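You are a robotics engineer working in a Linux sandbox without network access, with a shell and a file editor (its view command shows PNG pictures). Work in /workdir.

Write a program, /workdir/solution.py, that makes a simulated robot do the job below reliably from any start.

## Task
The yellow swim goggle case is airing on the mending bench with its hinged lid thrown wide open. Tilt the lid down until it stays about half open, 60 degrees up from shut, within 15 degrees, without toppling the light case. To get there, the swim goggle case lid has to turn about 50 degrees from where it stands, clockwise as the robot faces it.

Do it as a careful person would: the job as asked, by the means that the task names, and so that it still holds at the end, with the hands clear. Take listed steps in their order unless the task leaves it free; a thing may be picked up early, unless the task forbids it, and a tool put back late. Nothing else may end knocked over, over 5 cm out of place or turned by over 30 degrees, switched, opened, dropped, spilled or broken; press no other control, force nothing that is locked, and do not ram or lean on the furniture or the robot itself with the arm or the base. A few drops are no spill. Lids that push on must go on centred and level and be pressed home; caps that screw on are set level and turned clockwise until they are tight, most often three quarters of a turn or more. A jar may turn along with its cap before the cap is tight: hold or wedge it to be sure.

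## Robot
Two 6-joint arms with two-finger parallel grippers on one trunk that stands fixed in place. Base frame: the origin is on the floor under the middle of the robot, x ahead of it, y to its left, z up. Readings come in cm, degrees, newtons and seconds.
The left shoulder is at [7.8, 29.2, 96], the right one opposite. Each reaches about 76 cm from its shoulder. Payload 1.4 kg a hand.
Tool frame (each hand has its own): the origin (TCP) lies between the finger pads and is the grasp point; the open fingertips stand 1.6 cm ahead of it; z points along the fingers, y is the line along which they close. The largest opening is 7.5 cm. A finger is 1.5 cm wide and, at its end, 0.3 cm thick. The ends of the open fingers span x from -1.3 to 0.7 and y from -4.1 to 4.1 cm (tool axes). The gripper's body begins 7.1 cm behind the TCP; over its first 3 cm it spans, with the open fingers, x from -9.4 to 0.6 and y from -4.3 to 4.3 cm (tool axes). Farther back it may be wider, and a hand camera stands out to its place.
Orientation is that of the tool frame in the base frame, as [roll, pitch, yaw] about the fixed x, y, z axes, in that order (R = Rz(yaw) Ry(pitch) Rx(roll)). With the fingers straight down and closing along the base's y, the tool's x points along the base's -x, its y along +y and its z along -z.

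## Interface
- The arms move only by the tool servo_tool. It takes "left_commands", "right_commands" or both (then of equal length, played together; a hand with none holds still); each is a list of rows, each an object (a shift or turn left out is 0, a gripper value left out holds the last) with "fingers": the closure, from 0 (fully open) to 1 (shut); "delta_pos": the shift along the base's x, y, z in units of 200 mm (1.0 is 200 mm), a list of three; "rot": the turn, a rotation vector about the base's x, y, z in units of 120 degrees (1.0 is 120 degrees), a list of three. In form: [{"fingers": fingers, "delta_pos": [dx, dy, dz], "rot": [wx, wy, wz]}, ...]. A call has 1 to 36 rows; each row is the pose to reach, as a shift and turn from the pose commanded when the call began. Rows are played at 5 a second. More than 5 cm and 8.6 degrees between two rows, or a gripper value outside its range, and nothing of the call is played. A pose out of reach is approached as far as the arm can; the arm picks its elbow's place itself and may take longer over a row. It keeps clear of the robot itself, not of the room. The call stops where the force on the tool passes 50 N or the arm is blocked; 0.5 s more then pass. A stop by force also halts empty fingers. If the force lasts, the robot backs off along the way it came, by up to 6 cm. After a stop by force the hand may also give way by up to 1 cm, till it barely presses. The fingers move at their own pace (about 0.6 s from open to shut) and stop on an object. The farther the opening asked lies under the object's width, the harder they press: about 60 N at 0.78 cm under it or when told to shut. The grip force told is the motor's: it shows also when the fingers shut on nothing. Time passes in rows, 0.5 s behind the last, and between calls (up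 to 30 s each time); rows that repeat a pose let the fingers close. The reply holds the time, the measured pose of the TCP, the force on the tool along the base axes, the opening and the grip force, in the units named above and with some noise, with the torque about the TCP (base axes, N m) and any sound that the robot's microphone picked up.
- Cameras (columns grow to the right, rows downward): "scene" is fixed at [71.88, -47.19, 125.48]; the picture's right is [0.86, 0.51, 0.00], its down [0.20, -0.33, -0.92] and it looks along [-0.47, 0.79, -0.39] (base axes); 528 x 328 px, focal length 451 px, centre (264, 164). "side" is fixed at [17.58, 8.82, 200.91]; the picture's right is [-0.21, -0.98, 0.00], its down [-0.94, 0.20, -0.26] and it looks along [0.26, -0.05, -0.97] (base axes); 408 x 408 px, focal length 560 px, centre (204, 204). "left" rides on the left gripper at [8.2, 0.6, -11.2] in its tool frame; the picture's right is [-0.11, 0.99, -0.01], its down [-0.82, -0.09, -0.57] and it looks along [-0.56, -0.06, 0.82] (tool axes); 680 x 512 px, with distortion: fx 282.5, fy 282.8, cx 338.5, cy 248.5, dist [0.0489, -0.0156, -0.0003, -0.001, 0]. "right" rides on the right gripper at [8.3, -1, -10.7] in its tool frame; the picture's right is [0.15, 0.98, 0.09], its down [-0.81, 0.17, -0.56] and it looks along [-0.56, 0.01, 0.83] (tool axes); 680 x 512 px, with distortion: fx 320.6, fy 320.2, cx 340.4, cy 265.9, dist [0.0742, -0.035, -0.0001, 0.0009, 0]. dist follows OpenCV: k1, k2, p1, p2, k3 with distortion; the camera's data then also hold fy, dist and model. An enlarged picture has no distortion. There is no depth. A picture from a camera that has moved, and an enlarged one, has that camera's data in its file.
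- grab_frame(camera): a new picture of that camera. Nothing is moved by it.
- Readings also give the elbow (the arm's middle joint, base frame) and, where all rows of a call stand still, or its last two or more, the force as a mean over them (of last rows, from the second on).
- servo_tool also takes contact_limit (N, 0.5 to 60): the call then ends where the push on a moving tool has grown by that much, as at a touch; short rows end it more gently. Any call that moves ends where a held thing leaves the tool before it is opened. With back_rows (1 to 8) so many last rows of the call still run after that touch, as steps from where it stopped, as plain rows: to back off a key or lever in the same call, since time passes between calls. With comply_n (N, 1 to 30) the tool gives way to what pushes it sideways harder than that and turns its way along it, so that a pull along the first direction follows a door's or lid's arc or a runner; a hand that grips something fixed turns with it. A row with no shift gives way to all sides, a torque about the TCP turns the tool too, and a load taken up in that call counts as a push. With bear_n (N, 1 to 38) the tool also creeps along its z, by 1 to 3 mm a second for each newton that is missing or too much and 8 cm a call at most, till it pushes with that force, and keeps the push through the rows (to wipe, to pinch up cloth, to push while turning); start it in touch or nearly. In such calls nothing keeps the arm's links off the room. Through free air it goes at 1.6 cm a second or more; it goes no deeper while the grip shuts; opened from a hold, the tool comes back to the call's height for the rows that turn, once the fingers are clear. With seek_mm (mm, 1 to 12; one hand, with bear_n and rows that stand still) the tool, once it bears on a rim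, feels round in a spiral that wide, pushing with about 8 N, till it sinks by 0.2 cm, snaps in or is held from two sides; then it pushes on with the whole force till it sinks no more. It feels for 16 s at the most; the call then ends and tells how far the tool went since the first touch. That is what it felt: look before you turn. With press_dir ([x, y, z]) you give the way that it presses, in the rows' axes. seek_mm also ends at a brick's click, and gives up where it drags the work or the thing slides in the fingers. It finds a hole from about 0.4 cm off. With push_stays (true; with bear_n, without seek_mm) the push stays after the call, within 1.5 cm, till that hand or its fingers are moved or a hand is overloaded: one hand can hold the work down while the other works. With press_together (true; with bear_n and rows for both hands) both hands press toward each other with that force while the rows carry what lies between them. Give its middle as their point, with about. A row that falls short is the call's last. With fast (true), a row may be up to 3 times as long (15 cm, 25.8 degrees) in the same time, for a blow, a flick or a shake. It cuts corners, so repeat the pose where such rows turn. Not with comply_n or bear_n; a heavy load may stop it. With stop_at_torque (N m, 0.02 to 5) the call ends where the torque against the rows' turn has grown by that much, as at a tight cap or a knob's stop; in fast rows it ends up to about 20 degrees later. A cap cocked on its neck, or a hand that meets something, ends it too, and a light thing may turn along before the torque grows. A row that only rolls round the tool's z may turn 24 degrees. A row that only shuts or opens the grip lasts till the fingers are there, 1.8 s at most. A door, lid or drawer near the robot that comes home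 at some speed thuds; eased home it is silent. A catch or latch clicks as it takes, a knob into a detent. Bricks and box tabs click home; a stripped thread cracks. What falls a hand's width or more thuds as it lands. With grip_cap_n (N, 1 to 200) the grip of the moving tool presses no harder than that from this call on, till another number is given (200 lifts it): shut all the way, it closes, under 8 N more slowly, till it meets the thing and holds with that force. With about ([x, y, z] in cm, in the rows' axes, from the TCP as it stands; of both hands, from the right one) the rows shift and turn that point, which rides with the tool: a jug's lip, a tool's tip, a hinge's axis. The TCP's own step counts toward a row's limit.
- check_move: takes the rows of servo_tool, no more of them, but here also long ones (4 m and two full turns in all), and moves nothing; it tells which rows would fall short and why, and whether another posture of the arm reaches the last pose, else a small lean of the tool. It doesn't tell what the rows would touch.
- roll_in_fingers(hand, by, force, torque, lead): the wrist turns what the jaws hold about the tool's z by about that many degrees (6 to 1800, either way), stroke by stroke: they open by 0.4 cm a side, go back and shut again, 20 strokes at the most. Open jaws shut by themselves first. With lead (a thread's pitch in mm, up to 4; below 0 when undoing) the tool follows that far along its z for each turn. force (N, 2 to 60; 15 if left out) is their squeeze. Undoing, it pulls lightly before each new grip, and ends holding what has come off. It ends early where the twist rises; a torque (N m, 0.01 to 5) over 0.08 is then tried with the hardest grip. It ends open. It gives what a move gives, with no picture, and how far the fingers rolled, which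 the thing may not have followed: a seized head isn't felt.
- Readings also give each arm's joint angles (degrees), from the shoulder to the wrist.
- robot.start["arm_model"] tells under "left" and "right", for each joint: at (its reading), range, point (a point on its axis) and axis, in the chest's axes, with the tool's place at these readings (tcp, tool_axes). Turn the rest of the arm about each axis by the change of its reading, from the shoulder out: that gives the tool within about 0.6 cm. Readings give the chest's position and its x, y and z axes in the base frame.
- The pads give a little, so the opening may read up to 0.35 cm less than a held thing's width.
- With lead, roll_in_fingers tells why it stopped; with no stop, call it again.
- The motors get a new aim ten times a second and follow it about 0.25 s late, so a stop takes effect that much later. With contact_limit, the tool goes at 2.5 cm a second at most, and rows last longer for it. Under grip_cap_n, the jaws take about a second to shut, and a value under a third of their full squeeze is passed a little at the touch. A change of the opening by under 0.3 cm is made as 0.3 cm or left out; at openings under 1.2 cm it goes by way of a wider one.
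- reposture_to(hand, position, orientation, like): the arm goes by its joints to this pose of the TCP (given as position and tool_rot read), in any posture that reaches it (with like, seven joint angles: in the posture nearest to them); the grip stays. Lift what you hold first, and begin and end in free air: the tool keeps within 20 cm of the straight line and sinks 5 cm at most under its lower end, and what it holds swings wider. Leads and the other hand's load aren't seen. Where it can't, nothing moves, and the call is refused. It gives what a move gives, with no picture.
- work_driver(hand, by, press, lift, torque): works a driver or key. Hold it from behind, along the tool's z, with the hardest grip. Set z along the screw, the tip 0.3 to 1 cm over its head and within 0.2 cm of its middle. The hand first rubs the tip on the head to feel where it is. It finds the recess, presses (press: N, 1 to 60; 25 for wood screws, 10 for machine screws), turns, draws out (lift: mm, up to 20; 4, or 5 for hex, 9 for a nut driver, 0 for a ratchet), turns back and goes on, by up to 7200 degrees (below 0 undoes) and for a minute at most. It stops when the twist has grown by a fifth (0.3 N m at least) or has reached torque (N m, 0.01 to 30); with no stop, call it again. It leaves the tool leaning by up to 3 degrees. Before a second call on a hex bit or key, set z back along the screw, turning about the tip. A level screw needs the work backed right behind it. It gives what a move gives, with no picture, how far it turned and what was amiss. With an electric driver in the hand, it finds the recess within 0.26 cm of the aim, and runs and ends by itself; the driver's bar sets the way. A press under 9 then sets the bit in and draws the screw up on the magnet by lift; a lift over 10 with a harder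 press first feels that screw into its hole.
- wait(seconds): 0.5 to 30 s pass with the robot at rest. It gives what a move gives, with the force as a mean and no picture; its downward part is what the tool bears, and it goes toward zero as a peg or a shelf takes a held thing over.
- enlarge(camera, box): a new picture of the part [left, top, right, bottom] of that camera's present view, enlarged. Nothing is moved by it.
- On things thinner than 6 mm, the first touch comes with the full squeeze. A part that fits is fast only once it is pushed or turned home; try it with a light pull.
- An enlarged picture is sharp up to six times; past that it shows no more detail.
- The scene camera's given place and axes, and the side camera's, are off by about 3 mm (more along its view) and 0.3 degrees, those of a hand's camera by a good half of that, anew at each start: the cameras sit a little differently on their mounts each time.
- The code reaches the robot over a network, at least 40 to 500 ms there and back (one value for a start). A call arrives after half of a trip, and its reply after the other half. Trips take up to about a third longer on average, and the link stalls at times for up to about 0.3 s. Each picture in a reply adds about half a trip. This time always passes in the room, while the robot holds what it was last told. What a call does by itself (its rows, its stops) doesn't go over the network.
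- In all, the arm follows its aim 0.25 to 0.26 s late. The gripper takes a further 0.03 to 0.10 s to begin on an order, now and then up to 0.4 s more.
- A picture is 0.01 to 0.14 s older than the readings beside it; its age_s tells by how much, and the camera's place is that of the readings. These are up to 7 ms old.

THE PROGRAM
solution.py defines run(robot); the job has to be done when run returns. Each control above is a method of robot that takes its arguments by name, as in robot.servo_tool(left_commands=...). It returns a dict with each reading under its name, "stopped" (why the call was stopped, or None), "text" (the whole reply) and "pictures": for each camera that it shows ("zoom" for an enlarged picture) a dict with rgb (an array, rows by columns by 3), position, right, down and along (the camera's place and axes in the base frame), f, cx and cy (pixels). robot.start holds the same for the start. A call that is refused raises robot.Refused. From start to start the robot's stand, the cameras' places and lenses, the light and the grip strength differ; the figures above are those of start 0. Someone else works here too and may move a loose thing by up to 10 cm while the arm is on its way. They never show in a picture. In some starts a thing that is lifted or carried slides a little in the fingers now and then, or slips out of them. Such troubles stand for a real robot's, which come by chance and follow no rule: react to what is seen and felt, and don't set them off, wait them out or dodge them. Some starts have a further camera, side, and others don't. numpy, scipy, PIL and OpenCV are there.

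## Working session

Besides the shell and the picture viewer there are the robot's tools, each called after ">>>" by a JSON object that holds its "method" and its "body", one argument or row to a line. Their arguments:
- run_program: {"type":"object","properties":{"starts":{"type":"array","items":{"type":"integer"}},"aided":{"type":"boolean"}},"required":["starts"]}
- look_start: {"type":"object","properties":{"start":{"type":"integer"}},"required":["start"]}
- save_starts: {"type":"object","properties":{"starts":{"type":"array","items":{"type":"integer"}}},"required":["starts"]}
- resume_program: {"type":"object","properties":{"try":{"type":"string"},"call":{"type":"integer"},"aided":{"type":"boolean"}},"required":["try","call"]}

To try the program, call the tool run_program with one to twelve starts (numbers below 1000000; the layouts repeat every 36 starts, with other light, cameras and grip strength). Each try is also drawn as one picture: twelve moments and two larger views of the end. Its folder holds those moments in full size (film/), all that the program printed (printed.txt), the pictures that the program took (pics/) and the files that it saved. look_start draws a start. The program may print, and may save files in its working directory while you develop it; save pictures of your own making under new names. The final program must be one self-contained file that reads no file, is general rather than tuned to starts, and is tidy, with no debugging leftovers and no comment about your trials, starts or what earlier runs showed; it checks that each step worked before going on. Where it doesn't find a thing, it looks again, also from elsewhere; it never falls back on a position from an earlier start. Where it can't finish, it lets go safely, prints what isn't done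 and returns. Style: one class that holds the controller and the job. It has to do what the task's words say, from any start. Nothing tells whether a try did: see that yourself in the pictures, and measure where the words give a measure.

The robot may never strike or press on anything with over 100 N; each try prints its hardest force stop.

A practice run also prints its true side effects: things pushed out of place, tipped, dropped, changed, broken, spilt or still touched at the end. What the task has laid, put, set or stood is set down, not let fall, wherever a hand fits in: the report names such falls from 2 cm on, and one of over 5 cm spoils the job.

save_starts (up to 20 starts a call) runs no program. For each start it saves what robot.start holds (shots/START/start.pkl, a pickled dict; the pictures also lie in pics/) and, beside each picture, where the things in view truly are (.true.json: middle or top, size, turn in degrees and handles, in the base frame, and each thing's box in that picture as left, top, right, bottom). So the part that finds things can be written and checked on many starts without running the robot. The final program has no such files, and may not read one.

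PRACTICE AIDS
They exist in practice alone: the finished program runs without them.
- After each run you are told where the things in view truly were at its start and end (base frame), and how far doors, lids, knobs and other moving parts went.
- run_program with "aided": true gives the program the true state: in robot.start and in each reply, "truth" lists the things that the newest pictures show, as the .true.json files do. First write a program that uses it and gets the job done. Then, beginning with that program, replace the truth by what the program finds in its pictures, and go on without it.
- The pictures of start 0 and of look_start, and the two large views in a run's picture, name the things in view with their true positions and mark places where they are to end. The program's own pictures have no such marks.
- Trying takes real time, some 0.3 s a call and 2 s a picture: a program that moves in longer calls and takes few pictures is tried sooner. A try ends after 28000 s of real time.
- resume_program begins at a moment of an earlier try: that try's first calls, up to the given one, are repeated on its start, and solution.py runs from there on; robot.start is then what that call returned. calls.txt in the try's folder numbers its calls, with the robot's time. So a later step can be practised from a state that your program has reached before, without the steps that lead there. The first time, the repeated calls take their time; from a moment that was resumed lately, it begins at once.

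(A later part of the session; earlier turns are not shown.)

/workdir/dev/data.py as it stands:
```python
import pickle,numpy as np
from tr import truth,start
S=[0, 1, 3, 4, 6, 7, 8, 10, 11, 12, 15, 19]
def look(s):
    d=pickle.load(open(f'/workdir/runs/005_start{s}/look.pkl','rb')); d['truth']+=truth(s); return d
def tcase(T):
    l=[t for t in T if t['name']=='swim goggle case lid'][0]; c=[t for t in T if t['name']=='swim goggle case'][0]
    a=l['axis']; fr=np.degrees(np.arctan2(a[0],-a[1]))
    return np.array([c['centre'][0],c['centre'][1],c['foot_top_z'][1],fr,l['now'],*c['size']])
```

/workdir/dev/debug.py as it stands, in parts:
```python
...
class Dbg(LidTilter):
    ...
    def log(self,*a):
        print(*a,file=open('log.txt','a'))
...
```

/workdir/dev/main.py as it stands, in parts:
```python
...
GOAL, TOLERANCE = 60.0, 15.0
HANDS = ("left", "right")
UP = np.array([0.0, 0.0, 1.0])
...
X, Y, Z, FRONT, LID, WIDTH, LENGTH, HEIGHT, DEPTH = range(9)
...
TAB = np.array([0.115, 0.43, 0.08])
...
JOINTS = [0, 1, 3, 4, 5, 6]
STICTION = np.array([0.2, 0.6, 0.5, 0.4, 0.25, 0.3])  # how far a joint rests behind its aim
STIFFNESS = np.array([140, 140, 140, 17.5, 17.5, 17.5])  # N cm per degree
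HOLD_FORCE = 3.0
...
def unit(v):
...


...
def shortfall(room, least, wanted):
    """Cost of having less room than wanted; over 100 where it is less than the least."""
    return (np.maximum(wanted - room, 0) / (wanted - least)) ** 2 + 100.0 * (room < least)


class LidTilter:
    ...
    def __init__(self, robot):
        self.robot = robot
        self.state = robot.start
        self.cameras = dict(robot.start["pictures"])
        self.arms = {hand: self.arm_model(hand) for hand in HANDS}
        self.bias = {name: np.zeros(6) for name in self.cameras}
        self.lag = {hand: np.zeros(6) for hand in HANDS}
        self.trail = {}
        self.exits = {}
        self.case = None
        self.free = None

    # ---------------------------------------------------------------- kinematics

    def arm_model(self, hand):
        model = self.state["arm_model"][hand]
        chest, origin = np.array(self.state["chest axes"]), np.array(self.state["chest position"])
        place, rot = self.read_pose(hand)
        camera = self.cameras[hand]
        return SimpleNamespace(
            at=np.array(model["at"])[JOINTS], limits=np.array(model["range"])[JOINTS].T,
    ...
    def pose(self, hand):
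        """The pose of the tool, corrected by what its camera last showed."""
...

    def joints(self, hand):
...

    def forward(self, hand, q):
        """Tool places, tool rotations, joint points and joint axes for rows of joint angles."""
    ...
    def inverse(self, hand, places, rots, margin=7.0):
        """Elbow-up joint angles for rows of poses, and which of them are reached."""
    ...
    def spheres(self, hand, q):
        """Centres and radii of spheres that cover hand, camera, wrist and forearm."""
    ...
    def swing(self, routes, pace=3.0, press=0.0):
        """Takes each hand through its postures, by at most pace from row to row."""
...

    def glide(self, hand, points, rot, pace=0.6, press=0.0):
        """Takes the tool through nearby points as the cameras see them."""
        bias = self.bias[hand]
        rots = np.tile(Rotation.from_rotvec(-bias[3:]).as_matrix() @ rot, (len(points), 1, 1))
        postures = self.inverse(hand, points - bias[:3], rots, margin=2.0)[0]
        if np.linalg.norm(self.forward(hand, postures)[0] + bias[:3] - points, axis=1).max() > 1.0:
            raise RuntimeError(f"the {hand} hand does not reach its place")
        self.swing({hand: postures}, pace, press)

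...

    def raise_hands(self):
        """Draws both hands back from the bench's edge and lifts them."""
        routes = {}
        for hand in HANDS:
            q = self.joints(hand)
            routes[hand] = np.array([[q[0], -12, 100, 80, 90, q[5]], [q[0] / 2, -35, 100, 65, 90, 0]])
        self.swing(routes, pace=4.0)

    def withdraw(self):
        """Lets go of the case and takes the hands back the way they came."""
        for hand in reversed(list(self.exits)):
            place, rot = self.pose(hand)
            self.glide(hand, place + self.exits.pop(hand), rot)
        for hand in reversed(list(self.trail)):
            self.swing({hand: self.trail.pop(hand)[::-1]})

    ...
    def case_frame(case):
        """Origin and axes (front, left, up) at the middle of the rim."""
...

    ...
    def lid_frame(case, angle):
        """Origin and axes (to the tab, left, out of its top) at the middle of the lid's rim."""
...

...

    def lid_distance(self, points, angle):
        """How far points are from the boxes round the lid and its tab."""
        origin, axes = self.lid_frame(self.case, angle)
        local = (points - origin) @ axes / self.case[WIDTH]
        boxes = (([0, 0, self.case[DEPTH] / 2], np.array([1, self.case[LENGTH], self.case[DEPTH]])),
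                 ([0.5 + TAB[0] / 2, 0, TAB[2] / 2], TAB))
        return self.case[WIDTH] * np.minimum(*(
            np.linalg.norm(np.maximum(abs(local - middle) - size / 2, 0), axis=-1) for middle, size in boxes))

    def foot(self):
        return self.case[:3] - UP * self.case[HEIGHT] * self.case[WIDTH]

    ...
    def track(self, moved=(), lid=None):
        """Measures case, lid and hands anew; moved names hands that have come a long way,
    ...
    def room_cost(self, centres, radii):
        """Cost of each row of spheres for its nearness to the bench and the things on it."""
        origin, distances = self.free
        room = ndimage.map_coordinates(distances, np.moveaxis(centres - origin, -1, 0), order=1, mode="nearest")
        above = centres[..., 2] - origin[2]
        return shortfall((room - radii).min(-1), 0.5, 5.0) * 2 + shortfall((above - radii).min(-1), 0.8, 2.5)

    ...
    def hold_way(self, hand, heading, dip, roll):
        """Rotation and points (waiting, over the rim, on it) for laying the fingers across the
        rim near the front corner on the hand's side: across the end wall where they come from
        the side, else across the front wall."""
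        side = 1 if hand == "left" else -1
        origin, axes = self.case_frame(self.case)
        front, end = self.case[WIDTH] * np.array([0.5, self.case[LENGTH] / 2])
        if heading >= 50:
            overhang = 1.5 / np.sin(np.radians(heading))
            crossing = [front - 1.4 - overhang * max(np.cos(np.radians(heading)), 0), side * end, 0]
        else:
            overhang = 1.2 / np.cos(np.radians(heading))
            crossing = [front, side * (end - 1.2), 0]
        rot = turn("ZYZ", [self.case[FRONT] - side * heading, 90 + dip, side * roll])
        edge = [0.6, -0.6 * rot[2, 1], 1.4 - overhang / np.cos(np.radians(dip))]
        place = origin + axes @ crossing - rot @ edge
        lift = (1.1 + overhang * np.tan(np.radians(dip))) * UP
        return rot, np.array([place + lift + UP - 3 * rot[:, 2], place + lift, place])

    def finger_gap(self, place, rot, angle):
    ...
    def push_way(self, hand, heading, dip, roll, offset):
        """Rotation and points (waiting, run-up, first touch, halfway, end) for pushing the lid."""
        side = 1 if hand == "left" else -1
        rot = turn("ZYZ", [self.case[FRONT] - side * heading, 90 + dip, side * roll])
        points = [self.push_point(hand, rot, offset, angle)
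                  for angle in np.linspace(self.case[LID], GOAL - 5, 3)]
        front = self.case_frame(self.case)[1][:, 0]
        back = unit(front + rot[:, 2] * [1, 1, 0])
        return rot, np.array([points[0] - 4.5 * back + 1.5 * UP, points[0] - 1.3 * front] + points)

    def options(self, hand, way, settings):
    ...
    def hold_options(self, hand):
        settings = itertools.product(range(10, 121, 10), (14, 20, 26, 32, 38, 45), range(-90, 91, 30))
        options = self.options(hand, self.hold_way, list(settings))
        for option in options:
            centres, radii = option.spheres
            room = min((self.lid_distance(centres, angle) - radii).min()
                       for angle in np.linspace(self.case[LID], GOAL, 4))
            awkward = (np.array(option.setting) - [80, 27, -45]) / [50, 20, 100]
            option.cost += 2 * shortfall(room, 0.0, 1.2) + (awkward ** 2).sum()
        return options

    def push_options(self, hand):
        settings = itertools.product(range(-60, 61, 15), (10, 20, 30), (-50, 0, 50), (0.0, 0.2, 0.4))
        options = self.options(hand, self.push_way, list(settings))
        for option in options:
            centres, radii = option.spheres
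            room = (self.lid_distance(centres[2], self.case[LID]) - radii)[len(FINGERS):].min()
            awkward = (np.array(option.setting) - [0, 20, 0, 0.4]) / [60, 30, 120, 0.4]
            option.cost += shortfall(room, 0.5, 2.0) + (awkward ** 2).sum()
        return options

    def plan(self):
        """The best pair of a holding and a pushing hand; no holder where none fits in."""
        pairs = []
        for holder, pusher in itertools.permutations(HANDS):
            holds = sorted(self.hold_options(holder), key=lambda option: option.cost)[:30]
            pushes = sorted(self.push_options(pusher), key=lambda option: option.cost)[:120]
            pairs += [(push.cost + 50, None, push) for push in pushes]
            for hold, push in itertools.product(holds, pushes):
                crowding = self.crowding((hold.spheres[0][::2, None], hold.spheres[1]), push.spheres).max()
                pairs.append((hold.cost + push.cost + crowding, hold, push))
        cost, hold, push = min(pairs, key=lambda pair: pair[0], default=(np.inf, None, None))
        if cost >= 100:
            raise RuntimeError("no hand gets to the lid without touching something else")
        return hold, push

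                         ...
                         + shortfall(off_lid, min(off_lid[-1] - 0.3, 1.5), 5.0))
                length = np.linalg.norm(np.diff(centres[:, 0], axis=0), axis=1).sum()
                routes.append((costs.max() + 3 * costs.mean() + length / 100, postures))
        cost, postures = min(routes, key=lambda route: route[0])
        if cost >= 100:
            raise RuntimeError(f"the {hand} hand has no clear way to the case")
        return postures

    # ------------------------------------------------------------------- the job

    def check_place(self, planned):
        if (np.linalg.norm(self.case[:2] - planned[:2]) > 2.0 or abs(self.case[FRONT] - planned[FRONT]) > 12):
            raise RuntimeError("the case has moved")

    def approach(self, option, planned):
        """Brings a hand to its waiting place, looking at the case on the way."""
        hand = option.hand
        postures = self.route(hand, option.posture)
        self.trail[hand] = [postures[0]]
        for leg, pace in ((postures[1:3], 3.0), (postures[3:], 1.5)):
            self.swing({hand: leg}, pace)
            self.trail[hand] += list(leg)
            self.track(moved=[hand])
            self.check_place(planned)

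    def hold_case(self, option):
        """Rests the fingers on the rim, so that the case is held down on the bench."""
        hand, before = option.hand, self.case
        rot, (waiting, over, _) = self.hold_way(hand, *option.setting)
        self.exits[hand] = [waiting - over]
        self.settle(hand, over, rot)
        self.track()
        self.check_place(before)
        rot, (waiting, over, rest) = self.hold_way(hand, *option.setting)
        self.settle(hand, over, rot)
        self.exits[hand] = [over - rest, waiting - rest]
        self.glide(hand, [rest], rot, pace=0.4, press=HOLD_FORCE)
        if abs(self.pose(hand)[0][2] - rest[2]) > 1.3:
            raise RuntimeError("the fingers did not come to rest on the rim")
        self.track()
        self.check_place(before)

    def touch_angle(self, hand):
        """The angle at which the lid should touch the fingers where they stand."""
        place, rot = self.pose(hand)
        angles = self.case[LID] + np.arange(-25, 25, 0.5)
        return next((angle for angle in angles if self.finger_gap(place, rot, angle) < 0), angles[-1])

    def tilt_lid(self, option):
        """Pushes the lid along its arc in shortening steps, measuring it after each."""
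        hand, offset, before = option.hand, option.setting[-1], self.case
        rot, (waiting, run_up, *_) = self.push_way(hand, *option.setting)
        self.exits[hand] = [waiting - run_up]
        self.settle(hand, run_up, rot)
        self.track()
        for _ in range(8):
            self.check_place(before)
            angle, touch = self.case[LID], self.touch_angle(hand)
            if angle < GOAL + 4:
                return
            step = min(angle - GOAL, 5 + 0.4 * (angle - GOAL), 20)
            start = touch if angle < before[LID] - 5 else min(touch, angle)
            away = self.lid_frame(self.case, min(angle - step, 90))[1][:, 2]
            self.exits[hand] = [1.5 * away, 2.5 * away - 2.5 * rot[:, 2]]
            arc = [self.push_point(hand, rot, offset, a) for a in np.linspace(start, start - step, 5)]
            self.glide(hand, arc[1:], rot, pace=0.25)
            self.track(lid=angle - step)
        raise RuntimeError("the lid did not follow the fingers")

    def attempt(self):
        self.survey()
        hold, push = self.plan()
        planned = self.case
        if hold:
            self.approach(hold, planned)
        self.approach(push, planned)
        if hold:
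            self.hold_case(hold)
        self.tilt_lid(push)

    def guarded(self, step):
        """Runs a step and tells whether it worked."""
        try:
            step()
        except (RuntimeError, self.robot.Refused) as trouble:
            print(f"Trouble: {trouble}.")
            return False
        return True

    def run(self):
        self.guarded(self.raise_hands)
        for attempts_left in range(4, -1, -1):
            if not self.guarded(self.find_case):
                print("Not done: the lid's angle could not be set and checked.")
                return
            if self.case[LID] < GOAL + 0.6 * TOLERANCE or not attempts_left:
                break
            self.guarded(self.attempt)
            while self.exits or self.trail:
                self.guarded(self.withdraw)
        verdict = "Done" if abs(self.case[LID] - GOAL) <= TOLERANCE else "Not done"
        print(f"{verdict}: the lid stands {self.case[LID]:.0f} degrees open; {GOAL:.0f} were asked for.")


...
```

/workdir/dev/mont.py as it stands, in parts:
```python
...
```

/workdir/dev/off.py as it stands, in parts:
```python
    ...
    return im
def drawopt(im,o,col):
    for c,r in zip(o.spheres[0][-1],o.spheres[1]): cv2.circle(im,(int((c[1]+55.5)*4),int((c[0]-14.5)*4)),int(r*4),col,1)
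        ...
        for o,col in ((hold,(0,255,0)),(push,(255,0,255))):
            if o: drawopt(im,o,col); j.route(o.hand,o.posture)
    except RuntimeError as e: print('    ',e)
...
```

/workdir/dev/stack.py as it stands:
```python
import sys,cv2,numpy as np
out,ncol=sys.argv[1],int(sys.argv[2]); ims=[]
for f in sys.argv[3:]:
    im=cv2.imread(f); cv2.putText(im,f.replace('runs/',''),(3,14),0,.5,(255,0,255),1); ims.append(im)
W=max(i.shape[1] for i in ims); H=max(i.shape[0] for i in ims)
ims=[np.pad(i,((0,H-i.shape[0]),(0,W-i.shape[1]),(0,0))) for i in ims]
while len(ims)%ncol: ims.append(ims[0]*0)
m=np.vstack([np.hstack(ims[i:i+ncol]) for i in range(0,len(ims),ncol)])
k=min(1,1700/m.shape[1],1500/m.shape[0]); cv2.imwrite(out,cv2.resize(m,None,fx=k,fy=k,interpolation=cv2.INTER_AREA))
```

```bash
cd /workdir && cat > dev/lg.sh <<'EOF'
#!/bin/bash
# usage: lg.sh run_start  -> compact log
grep -v bias /workdir/runs/$1/log.txt | sed -E "s/\{.*\}//; s/ +/ /g; s/TRUE lid/T/; s/\[[0-9.]+, [0-9.]+\] tilt/tilt/; s/array//g" | cut -c1-190
EOF
chmod +x dev/lg.sh; dev/lg.sh 009_start8 | tail -n +5; python3 dev/stack.py dev/m.jpg 1 runs/009_start8/fit{07,10}.jpg runs/009_start10/fit10.jpg runs/009_start11/fit11.jpg
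```

```text
FIT 1 True 0.83 [ 63.36 6.81 102.13 -21.99 111.36 5.53 1.77 0.75 0.51] T 110.0 front -22 [63.1, 6.3] tilt 0
PLAN [('right', (40, 20, -60), 2.73, ([28., 35., 71., 4., 99., 63.])), ('left', (15, 30, 0, 0.4), 0.17, ([19., 8., 96., 17., 75., -9.]))] 2.7
 move 20.8 right [ 42.95 3.88 128.26] miss [0.07 0.14 0.2 ] lag [ 0.3 -0. 0.7 -0.6 0.4 0.1] T 110.0 front -22 [63.1, 6.3] tilt 0
FIT 2 True 0.82 [ 63.35 6.83 102.14 -21.95 111.31 5.54 1.77 0.75 0.51] T 110.0 front -22 [63.1, 6.3] tilt 0
 move 27.5 right [ 63.33 1.07 104.98] miss [-0.01 0.06 -0.07] lag [-0.3 0.5 0.7 -0.5 -0.3 -0.3] T 110.0 front -22 [63.1, 6.3] tilt 0
FIT 3 True 0.72 [ 63.37 6.75 102.17 -22. 111.46 5.53 1.77 0.75 0.51] T 110.0 front -22 [63.1, 6.3] tilt 0
 move 31.7 left [ 41.88 17.66 114.94] miss [-0. -0. -0.49] lag [-0.4 0.4 0.1 -0.4 -0.8 0.1] T 110.0 front -22 [63.1, 6.3] tilt 0
FIT 4 True 0.73 [ 63.38 6.74 102.17 -21.82 111.79 5.53 1.77 0.75 0.51] T 110.0 front -22 [63.1, 6.3] tilt 0
 move 36.2 left [ 50.32 10.66 105.64] miss [-0.07 0.17 -0.5 ] lag [-0.2 0.4 0.2 -0.5 -0.2 0.2] T 110.0 front -22 [63.1, 6.3] tilt 0
FIT 5 True 0.72 [ 63.38 6.72 102.18 -21.71 111.73 5.53 1.77 0.75 0.51] T 110.0 front -22 [63.1, 6.3] tilt 0
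 move 39.5 right [ 64.99 2.08 103.9 ] miss [-0.15 -0.08 -0.53] lag [-0.4 0.7 0.3 -1.1 -0.6 0.2] T 110.0 front -22 [63.1, 6.3] tilt 0
 move 41.1 right [ 65.32 2.05 104.67] miss [ 0.18 -0.11 0.24] lag [-0.2 0.6 -0.2 -0.4 -0.3 -0.1] T 110.0 front -22 [63.1, 6.3] tilt 0
 move 42.4 right [ 65.08 2.2 104. ] miss [-0.06 0.04 -0.43] lag [ 0.1 -0.2 0.3 0.2 0.1 0.2] T 110.0 front -22 [63.1, 6.3] tilt 0
FIT 6 True 0.7 [ 63.37 6.74 102.19 -21.78 111.69 5.52 1.77 0.75 0.51] T 110.0 front -22 [63.1, 6.3] tilt 0
 move 45.4 right [ 65.16 2.06 104.27] miss [ 0.03 -0.12 -0.18] lag [-0.2 -0.6 -0.4 -0. -0.5 0.2] T 110.0 front -22 [63.1, 6.3] tilt 0
 press 50.4 right [ 64.99 2.26 102.3 ] miss [-0.14 0.08 -0.48] lag [ 0. 1.9 0.9 3.9 -0.1 -0.7] T 110.0 front -22 [63.2, 6.3] tilt 0
FIT 7 True 0.68 [ 63.36 6.75 102.16 -21.67 111.63 5.52 1.77 0.75 0.51] T 110.0 front -22 [63.2, 6.3] tilt 0
 move 54.4 left [ 53.51 8.49 104.41] miss [-0.16 -0.04 -0.1 ] lag [ 0.2 0.7 -0.9 0.5 0.5 0.1] T 110.0 front -22 [63.2, 6.3] tilt 0
FIT 8 True 0.67 [ 63.33 6.69 102.15 -21.69 111.28 5.52 1.77 0.75 0.51] T 110.0 front -22 [63.2, 6.3] tilt 0
 move 59.4 left [ 55.98 7.49 106.11] miss [ 0.04 -0.07 0.15] lag [ 0.1 0.5 -0.1 -0. 0.4 -0.2] T 81.2 front -22 [63.2, 6.3] tilt 0
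FIT 9 True 0.72 [ 63.26 6.68 102.11 -21.7 83.95 5.52 1.77 0.75 0.5 ] T 81.2 front -22 [63.2, 6.3] tilt 0
 move 63.5 left [ 56.78 7.16 106.64] miss [-0.04 -0.01 -0.02] lag [ 0.1 0.4 -0.2 0. 0.2 0.3] T 67.3 front -22 [63.2, 6.3] tilt 0
FIT 10 True 0.75 [ 63.24 6.71 102.11 -21.57 67.08 5.52 1.77 0.75 0.5 ] T 67.3 front -22 [63.2, 6.3] tilt 0
 move 66.8 left [ 57.3 7.13 106.87] miss [ 0.01 0.13 -0.05] lag [-0.1 1. -1.3 1.1 -0.4 0.1] T 62.2 front -22 [63.2, 6.3] tilt 0
FIT 11 True 0.77 [ 63.27 6.77 102.11 -21.8 63.14 5.52 1.78 0.75 0.5 ] T 62.2 front -22 [63.2, 6.3] tilt 0
 move 71.3 left [ 53.47 9.05 109. ] miss [-0.06 -0.05 -0.35] lag [-0.2 -0.9 0.4 0.6 -0.3 -0.2] T 62.2 front -22 [63.2, 6.3] tilt 0
 move 76.1 right [ 62.54 1.13 105.31] miss [-0.07 -0.1 -0.91] lag [ 0.3 -0.9 0.3 -0.2 0.5 0.3] T 62.2 front -22 [63.2, 6.3] tilt 0
 move 80.0 left [ 30.28 25.09 122.37] miss [-0.34 -0.06 0.4 ] lag [-0.5 -0.4 0. 0.2 -0.1 -0.8] T 62.2 front -22 [63.2, 6.3] tilt 0
 move 87.8 right [ 32. -24.05 119.68] miss [-0.25 -0.01 -0. ] lag [-0.5 0. 0.2 0.4 -0.4 -0.4] T 83.8 front -26 [63.0, 6.7] tilt 0
 move 89.0 left [ 30.24 25.36 122.3 ] miss [-0.12 0.04 0.19] lag [-0.9 -0.5 0.8 -0.6 -0.8 -0.8] T 83.8 front -26 [63.0, 6.7] tilt 0
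 move 89.0 right [ 31.95 -24.05 119.79] miss [-0.04 -0.06 -0.04] lag [-0.3 0.1 -0.7 0.4 -0.4 -0.2] T 83.8 front -26 [63.0, 6.7] tilt 0
FIT 12 True 0.85 [ 63.19 7. 102.44 -26.2 86.34 5.43 1.78 0.77 0.51] T 83.8 front -26 [63.0, 6.7] tilt 0
PLAN [('right', (50, 20, -60), 2.35, ([28., 29., 79., 2., 94., 61.])), ('left', (0, 20, 0, 0.4), 0.0, ([ 22., 4., 105., 1., 86., -1.]))] 2.6
 move 102.2 right [ 33.02 -0.48 119.47] miss [ 0.05 0.01 -0.71] lag [ 0.4 0.4 -0. -0.7 0.6 0.5] T 83.8 front -26 [63.0, 6.7] tilt 0
FIT 13 True 0.85 [ 63.18 6.97 102.46 -25.88 85.85 5.43 1.79 0.77 0.51] T 83.8 front -26 [63.0, 6.7] tilt 0
 move 108.9 right [ 60.62 1.73 105.13] miss [-0.04 0.02 -0.1 ] lag [-0.4 0.6 -0.5 -0.9 -0.6 -0.4] T 83.1 front -26 [63.1, 6.9] tilt 0
FIT 14 True 0.81 [ 63.36 7.22 102.47 -26.49 85. 5.43 1.78 0.77 0.51] T 83.1 front -26 [63.1, 6.9] tilt 0
 move 114.6 left [ 47.05 12.29 109.43] miss [ 0.03 0.04 -0.16] lag [-0.2 0.4 0.9 -0.7 -0.3 0.2] T 83.1 front -26 [63.1, 6.9] tilt 0
FIT 15 True 0.76 [ 63.37 7.21 102.45 -26.56 85.08 5.42 1.79 0.77 0.52] T 83.1 front -26 [63.1, 6.9] tilt 0
 move 118.1 left [ 51.29 10.43 108.07] miss [ 0.04 -0.15 -0.01] lag [ 0.1 0.3 -0.2 -0.7 0.4 0.1] T 83.1 front -26 [63.1, 6.9] tilt 0
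FIT 16 True 0.77 [ 63.37 7.19 102.45 -26.45 84.93 5.42 1.79 0.77 0.52] T 83.1 front -26 [63.1, 6.9] tilt 0
 move 121.4 right [ 62.26 2.92 104.88] miss [ 0.07 -0.01 0.17] lag [-0.3 0.5 -0.3 -0.6 -0.3 0.3] T 83.1 front -26 [63.1, 6.9] tilt 0
FIT 17 True 0.77 [ 63.33 7.14 102.46 -26.47 85.02 5.42 1.79 0.77 0.51] T 83.1 front -26 [63.1, 6.9] tilt 0
 move 124.5 right [ 62.04 3.07 103.77] miss [-0.1 0.18 -0.95] lag [-0.1 -1.1 0.3 -0.1 -0. 0.4] T 83.1 front -26 [63.1, 6.9] tilt 0
 move 126.0 right [ 62.15 2.87 104.94] miss [ 0.01 -0.02 0.22] lag [-0.2 -1. -0.4 -0.3 -0.4 0.2] T 83.1 front -26 [63.1, 6.9] tilt 0
 press 131.3 right [ 61.96 2.99 102.57] miss [-0.18 0.1 -0.34] lag [-0.2 1.9 1. 3.8 -0.1 -0.8] T 83.1 front -26 [63.1, 7.0] tilt 0
FIT 18 True 0.75 [ 63.33 7.21 102.41 -26.26 85.24 5.42 1.79 0.77 0.51] T 83.1 front -26 [63.1, 7.0] tilt 0
 move 135.4 left [ 55.1 8.81 106.3 ] miss [ 0.02 -0.05 0.01] lag [ 0.1 0.7 -0.8 -0.1 0.5 -0.2] T 83.1 front -26 [63.1, 7.0] tilt 0
FIT 19 True 0.75 [ 63.32 7.23 102.41 -25.92 84.77 5.41 1.79 0.77 0.51] T 83.1 front -26 [63.1, 7.0] tilt 0
 move 139.8 left [ 57.32 7.68 107.2 ] miss [ 0.07 -0.1 0.27] lag [ 0.1 0.6 -0.5 0.5 0.3 0.1] T 59.3 front -26 [63.1, 7.0] tilt 0
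FIT 20 True 0.81 [ 63.32 7.24 102.4 -25.96 61.62 5.41 1.79 0.77 0.51] T 59.3 front -26 [63.1, 7.0] tilt 0
 move 144.3 left [ 53.27 9.75 108.73] miss [ 0.07 -0.01 -0.19] lag [-0.2 -0.9 0.4 0.6 -0.3 -0.3] T 59.3 front -26 [63.1, 7.0] tilt 0
 move 149.1 right [ 59.29 1.78 106.04] miss [-0.13 0.06 -0.59] lag [ 0. -0.8 0.3 0.2 0.2 -0. ] T 59.3 front -26 [63.1, 6.9] tilt 0
 move 153.4 left [ 30.06 25.32 122.97] miss [-0.29 0.06 0.43] lag [ 0.1 -0.3 -0.3 0.5 0.2 -0.2] T 59.3 front -26 [63.1, 6.9] tilt 0
 move 161.0 right [ 31.74 -24.17 120.58] miss [-0.37 -0.04 0.6 ] lag [-0.5 0.3 -0.3 0.7 -0.5 -0.4] T 59.3 front -26 [63.1, 6.9] tilt 0
 move 162.1 left [ 30.55 25.18 122.21] miss [ 0.07 -0.07 -0.15] lag [-0.5 0.1 0.8 -0.3 -0.7 -0.3] T 59.3 front -26 [63.1, 6.9] tilt 0
 move 162.1 right [ 32.12 -23.97 119.91] miss [-0.01 0.11 -0.15] lag [-0.8 0.6 -0.5 0.8 -0.7 -0.3] T 59.3 front -26 [63.1, 6.9] tilt 0
FIT 21 True 0.85 [ 63.38 7.41 101.95 -26.69 60.76 5.54 1.75 0.75 0.52] T 59.3 front -26 [63.1, 6.9] tilt 0
```

View /workdir/dev/m.jpg

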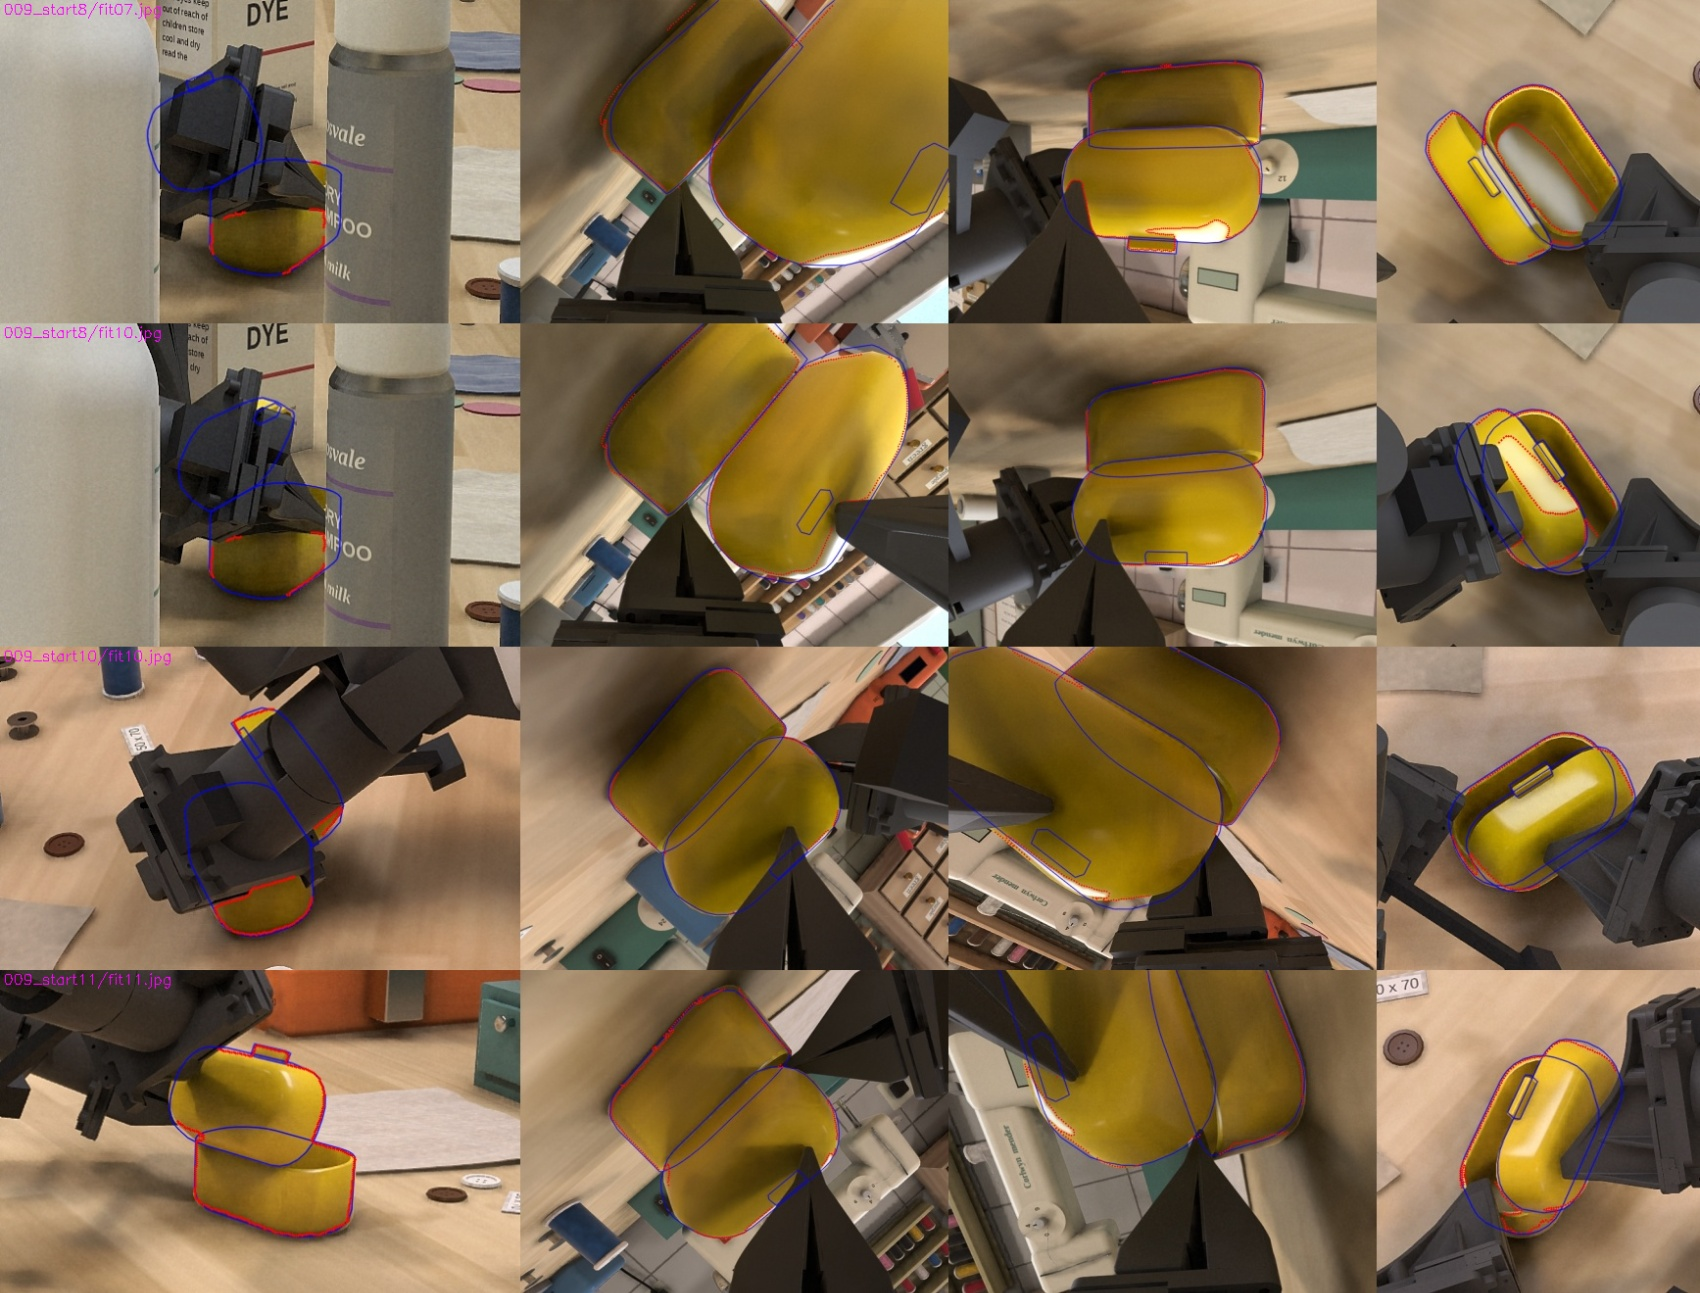

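```bash
cd /workdir/dev && cat > ed.py <<'EOF'
class Ed:
    def __init__(e,f): e.f=f; e.s=open(f).read()
    def between(e,a,b,new):
        i=e.s.index(a); j=e.s.index(b,i); e.s=e.s[:i]+new+e.s[j:]
    def rep(e,a,b):
        assert e.s.count(a)==1,(a,e.s.count(a)); e.s=e.s.replace(a,b)
    def save(e): open(e.f,'w').write(e.s)
EOF
python3 - <<'EOF'
from ed import Ed
e=Ed('main.py'); rep,between=e.rep,e.between
rep("np.array([0.2, 0.6, 0.5, 0.4, 0.25, 0.3])","np.array([0.2, 0.7, 0.45, 0.4, 0.3, 0.3])")
rep('''        self.trail = {}
        self.exits = {}
''','''        self.trail = []
''')
between('    def glide(','    def raise_hands','''    def postures(self, hand, points, rot):
        """Joint angles that bring the tool to nearby points as the cameras see them."""
        bias = self.bias[hand]
        rots = np.tile(Rotation.from_rotvec(-bias[3:]).as_matrix() @ rot, (len(points), 1, 1))
        postures = self.inverse(hand, points - bias[:3], rots, margin=2.0)[0]
        if np.linalg.norm(self.forward(hand, postures)[0] + bias[:3] - points, axis=1).max() > 1.0:
            raise RuntimeError(f"the {hand} hand does not reach its place")
        return postures

    def settle(self, hand, point, rot):
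        """Goes to a pose and takes up what the soft joints leave over."""
        for allowed in (0.35, 0.35, 0.6, 1.0):
            if np.linalg.norm((self.pose(hand)[0] - point) * [1, 1, 0.5]) < allowed:
                return
            self.swing({hand: self.postures(hand, [point], rot)}, pace=0.6)
        raise RuntimeError(f"the {hand} hand did not get to its place")

''')
between('    def withdraw','    # ------------------------------------------------------','''    def withdraw(self):
        """Takes the hands off the case and back the way they came."""
        while self.trail:
            hand, posture, pace = self.trail.pop()
            self.swing({hand: [posture]}, pace)

''')
between('    def lid_distance','    def foot','''    def box_distance(self, points, frame, middle, size):
        """How far points are from a box that is given in widths of the case."""
        origin, axes = frame
        over = abs((points - origin) @ axes / self.case[WIDTH] - middle) - np.array(size) / 2
        return self.case[WIDTH] * np.linalg.norm(np.maximum(over, 0), axis=-1)

    def lid_distance(self, points, angle):
        frame, (length, _, depth) = self.lid_frame(self.case, angle), self.case[LENGTH:]
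        return np.minimum(self.box_distance(points, frame, [0, 0, depth / 2], [1, length, depth]),
                          self.box_distance(points, frame, [0.5, 0, 0] + TAB * [0.5, 0, 0.5], TAB))

    def arc_distance(self, points):
        """How far points are from the lid anywhere on its way."""
        return np.min([self.lid_distance(points, angle) for angle in np.linspace(self.case[LID], GOAL, 4)], 0)

    def body_distance(self, points):
        length, height, _ = self.case[LENGTH:]
        return self.box_distance(points, self.case_frame(self.case), [0, 0, -height / 2], [1, length, height])

''')
rep("** 2 + 100.0 * (room < least)","** 3 + 100.0 * (room < least)")
rep("return shortfall((room - radii).min(-1), 0.5, 5.0) * 2 + shortfall((above - radii).min(-1), 0.8, 2.5)",
    "return 6 * shortfall((room - radii).min(-1), 0.0, 5.5) + 2 * shortfall((above - radii).min(-1), 0.8, 2.8)")
rep('''Rotation and points (waiting, over the rim, on it) for laying the fingers across the
        rim near the front corner on the hand's side: across the end wall where they come from
        the side, else across the front wall."""''','''Rotation and points (over the rim, on it) for laying the fingers across the rim near
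        the front corner on the hand's side: across the end wall where they come from the side,
        else across the front wall."""''')
rep('''        lift = (1.1 + overhang * np.tan(np.radians(dip))) * UP
        return rot, np.array([place + lift + UP - 3 * rot[:, 2], place + lift, place])
''','''        return rot, np.array([place + (1.0 + overhang * np.tan(np.radians(dip))) * UP, place])
''')
rep("(waiting, run-up, first touch, halfway, end)","(run-up, first touch, halfway, end)")
rep('''        front = self.case_frame(self.case)[1][:, 0]
        back = unit(front + rot[:, 2] * [1, 1, 0])
        return rot, np.array([points[0] - 4.5 * back + 1.5 * UP, points[0] - 1.3 * front] + points)
''','''        return rot, np.array([points[0] - 1.6 * self.case_frame(self.case)[1][:, 0]] + points)
''')
rep('''itertools.product(range(10, 121, 10), (14, 20, 26, 32, 38, 45), range(-90, 91, 30))''','''itertools.product(range(20, 111, 10), (8, 14, 20, 26, 32, 38, 45), range(-105, 46, 15))''')
rep('''            room = min((self.lid_distance(centres, angle) - radii).min()
                       for angle in np.linspace(self.case[LID], GOAL, 4))
''','''            room = (self.arc_distance(centres) - radii).min()
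''')
rep("2 * shortfall(room, 0.0, 1.2)","4 * shortfall(room, -0.2, 1.5)")
rep("self.lid_distance(centres[2], self.case[LID])","self.lid_distance(centres[1], self.case[LID])")
between('    def plan(','    # ------------------------------------------------------------------- the job','''    def way_cost(self, hand, corners, parked, least):
        """Cost of going through postures, past the things, the case and the parked other arm.
        The case is to be no nearer than least."""
        shares = 1 - np.linspace(1, 0, 11)[1:, None] ** 1.5
        centres, radii = self.spheres(hand, np.vstack([a + shares * (b - a) for a, b in zip(corners, corners[1:])]))
        off_case = (np.minimum(self.arc_distance(centres), self.body_distance(centres)) - radii).min(-1)
        costs = (self.room_cost(centres, radii) + self.crowding((centres, radii), parked)
                 + 3 * shortfall(off_case, least, 5.0))
        return costs.max() + 3 * costs.mean() + np.linalg.norm(np.diff(centres[:, 0], axis=0), axis=1).sum() / 100

    def shifted(self, hand, posture, shifts):
        """The reachable postures with the tool shifted outward, leftward and upward."""
        place, rot = (value[0] for value in self.forward(hand, posture)[:2])
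        outward = unit((place - self.arms[hand].points[0]) * [1, 1, 0])
        places = place + shifts @ [outward, np.cross(UP, outward), UP]
        postures, reached = self.inverse(hand, places, np.tile(rot, (len(places), 1, 1)))
        return list(postures[reached])

    def route(self, option, parked):
        """Postures that lead to a waiting place near an option's first point; None if no way is clear."""
        hand, goal, start = option.hand, option.posture, self.joints(option.hand)
        near = 4 * unit(np.array(list(itertools.product((-1, -0.4, 0.4, 1), (-1, -0.4, 0, 0.4, 1), (0.4, 1.2)))))
        far = np.array(list(itertools.product((0, -5, -10, -16, -24), (-12, -6, 0, 6, 12), (2, 7, 14, 22))))
        waits = self.shifted(hand, goal, near)
        costs = [self.way_cost(hand, [goal, wait], parked, -0.3) for wait in waits]
        if min(costs, default=100) >= 100:
            return None
        wait = waits[np.argmin(costs)]
        routes = [[start, first, via, wait] for via in self.shifted(hand, wait, far) + [(start + wait) / 2]
                  for first in ((start + via) / 2, np.r_[via[0], start[1:4], via[4:]])]
        costs = [self.way_cost(hand, corners, parked, 0.8) for corners in routes]
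        return routes[np.argmin(costs)] if min(costs) < 100 else None

    def plan(self):
        """The best pair of a holding and a pushing hand, each with its route; no holder where
        none fits in."""
        pairs, singles = [], []
        for holder, pusher in itertools.permutations(HANDS):
            holds = sorted(self.hold_options(holder), key=lambda option: option.cost)[:60]
            pushes = sorted(self.push_options(pusher), key=lambda option: option.cost)[:120]
            if not pushes:
                continue
            singles += [(push.cost, None, push) for push in pushes[:2]]
            swept = np.array([push.spheres[0] for push in pushes]), pushes[0].spheres[1]
            for hold in holds:
                crowding = self.crowding((hold.spheres[0][-1], hold.spheres[1]), swept).max(1)
                costs = hold.cost + crowding + [push.cost for push in pushes]
                pairs.append((costs.min(), hold, pushes[costs.argmin()]))
        resting = {hand: self.spheres(other, self.joints(other)) for hand, other in itertools.permutations(HANDS)}
        for choices in (pairs, singles):
            for cost, hold, push in sorted(choices, key=lambda choice: choice[0])[:12]:
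                if cost >= 100:
                    break
                if hold:
                    hold.route = self.route(hold, resting[hold.hand])
                    if not hold.route:
                        continue
                push.route = self.route(push, (hold.spheres[0][-1], hold.spheres[1]) if hold else resting[push.hand])
                if push.route:
                    return hold, push
        raise RuntimeError("no hand gets to the lid without touching something else")

''')
between('    def approach','    def touch_angle','''    def approach(self, option, planned):
        """Brings a hand to its waiting place, looking at the case on the way."""
        hand = option.hand
        for leg, pace in enumerate((3.0, 3.0, 1.5)):
            self.trail.append((hand, option.route[leg], pace))
            self.swing({hand: [option.route[leg + 1]]}, pace)
            if leg:
                self.track(moved=[hand])
                self.check_place(planned)
        self.trail.append((hand, option.route[-1], 0.6))

    def hold_case(self, option):
        """Rests the fingers on the rim, so that the case is held down on the bench."""
        hand, before = option.hand, self.case
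        rot, (over, _) = self.hold_way(hand, *option.setting)
        self.settle(hand, over, rot)
        self.track()
        self.check_place(before)
        rot, (over, rest) = self.hold_way(hand, *option.setting)
        self.settle(hand, over, rot)
        lifted, resting = self.postures(hand, [over, rest], rot)
        self.trail.append((hand, lifted, 0.5))
        self.swing({hand: [resting]}, pace=0.4, press=HOLD_FORCE)
        if abs(self.pose(hand)[0][2] - rest[2]) > 1.3:
            raise RuntimeError("the fingers did not come to rest on the rim")
        self.track()
        self.check_place(before)

''')
rep('''        rot, (waiting, run_up, *_) = self.push_way(hand, *option.setting)
        self.exits[hand] = [waiting - run_up]
''','''        rot, (run_up, *_) = self.push_way(hand, *option.setting)
''')
rep('''            start = touch if angle < before[LID] - 5 else min(touch, angle)
            away = self.lid_frame(self.case, min(angle - step, 90))[1][:, 2]
            self.exits[hand] = [1.5 * away, 2.5 * away - 2.5 * rot[:, 2]]
''','''            start = touch if angle < before[LID] - 5 else min(touch, angle + 7)
''')
rep("self.glide(hand, arc[1:], rot, pace=0.25)","self.swing({hand: self.postures(hand, arc[1:], rot)}, pace=0.25)")
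rep('''        self.approach(push, planned)
        if hold:
            self.hold_case(hold)
''','''            self.hold_case(hold)
        self.approach(push, planned)
''')
rep("while self.exits or self.trail:","while self.trail:")
e.save()
e=Ed('off.py'); e.rep("drawopt(im,o,col); j.route(o.hand,o.posture)","drawopt(im,o,col)"); e.save()
e=Ed('debug.py'); e.rep('''    def guarded''','''    def touch_angle(self,hand):
        a=super().touch_angle(hand); self.log('TOUCH',round(a-self.case[LID],1)); return a
    def guarded'''); e.save()
EOF
python3 off.py | grep -v array; cat main.py debug.py > ../solution.py
```

```text
     -51 [('right', (60, 20, -90), 1.13), ('left', (15, 30, 0, 0.4), 0.17)] 3.2
     49 [('left', (60, 26, -45), 5.74), ('right', (-45, 30, 0, 0.2), 3.16)] 2.6
     -37 [('right', (60, 20, -75), 0.81), ('left', (0, 30, 0, 0.4), 0.12)] 2.7
     34 [('left', (40, 26, -60), 6.59), ('right', (15, 30, 0, 0.2), 0.42)] 3.5
     38 [('left', (60, 26, -45), 2.51), ('right', (0, 30, 0, 0.4), 0.11)] 3.0
     49 [('left', (100, 26, -75), 0.25), ('right', (-45, 20, 50, 0.4), 0.74)] 2.5
     -22 [('right', (40, 20, -75), 2.09), ('left', (15, 30, 0, 0.2), 0.42)] 3.1
     31 [('left', (40, 45, -60), 3.67), ('right', (15, 30, 0, 0.2), 0.42)] 3.1
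     20 [('left', (50, 14, -75), 3.24), ('right', (15, 20, -50, 0.4), 0.24)] 2.4
     -39 [('right', (60, 20, -75), 1.67), ('left', (0, 30, 0, 0.4), 0.12)] 3.7
     -42 [('right', (70, 20, -75), 0.73), ('left', (0, 30, 0, 0.4), 0.11)] 3.6
     0 [('right', (70, 20, -75), 0.36), ('left', (0, 30, 0, 0.4), 0.11)] 4.2
```

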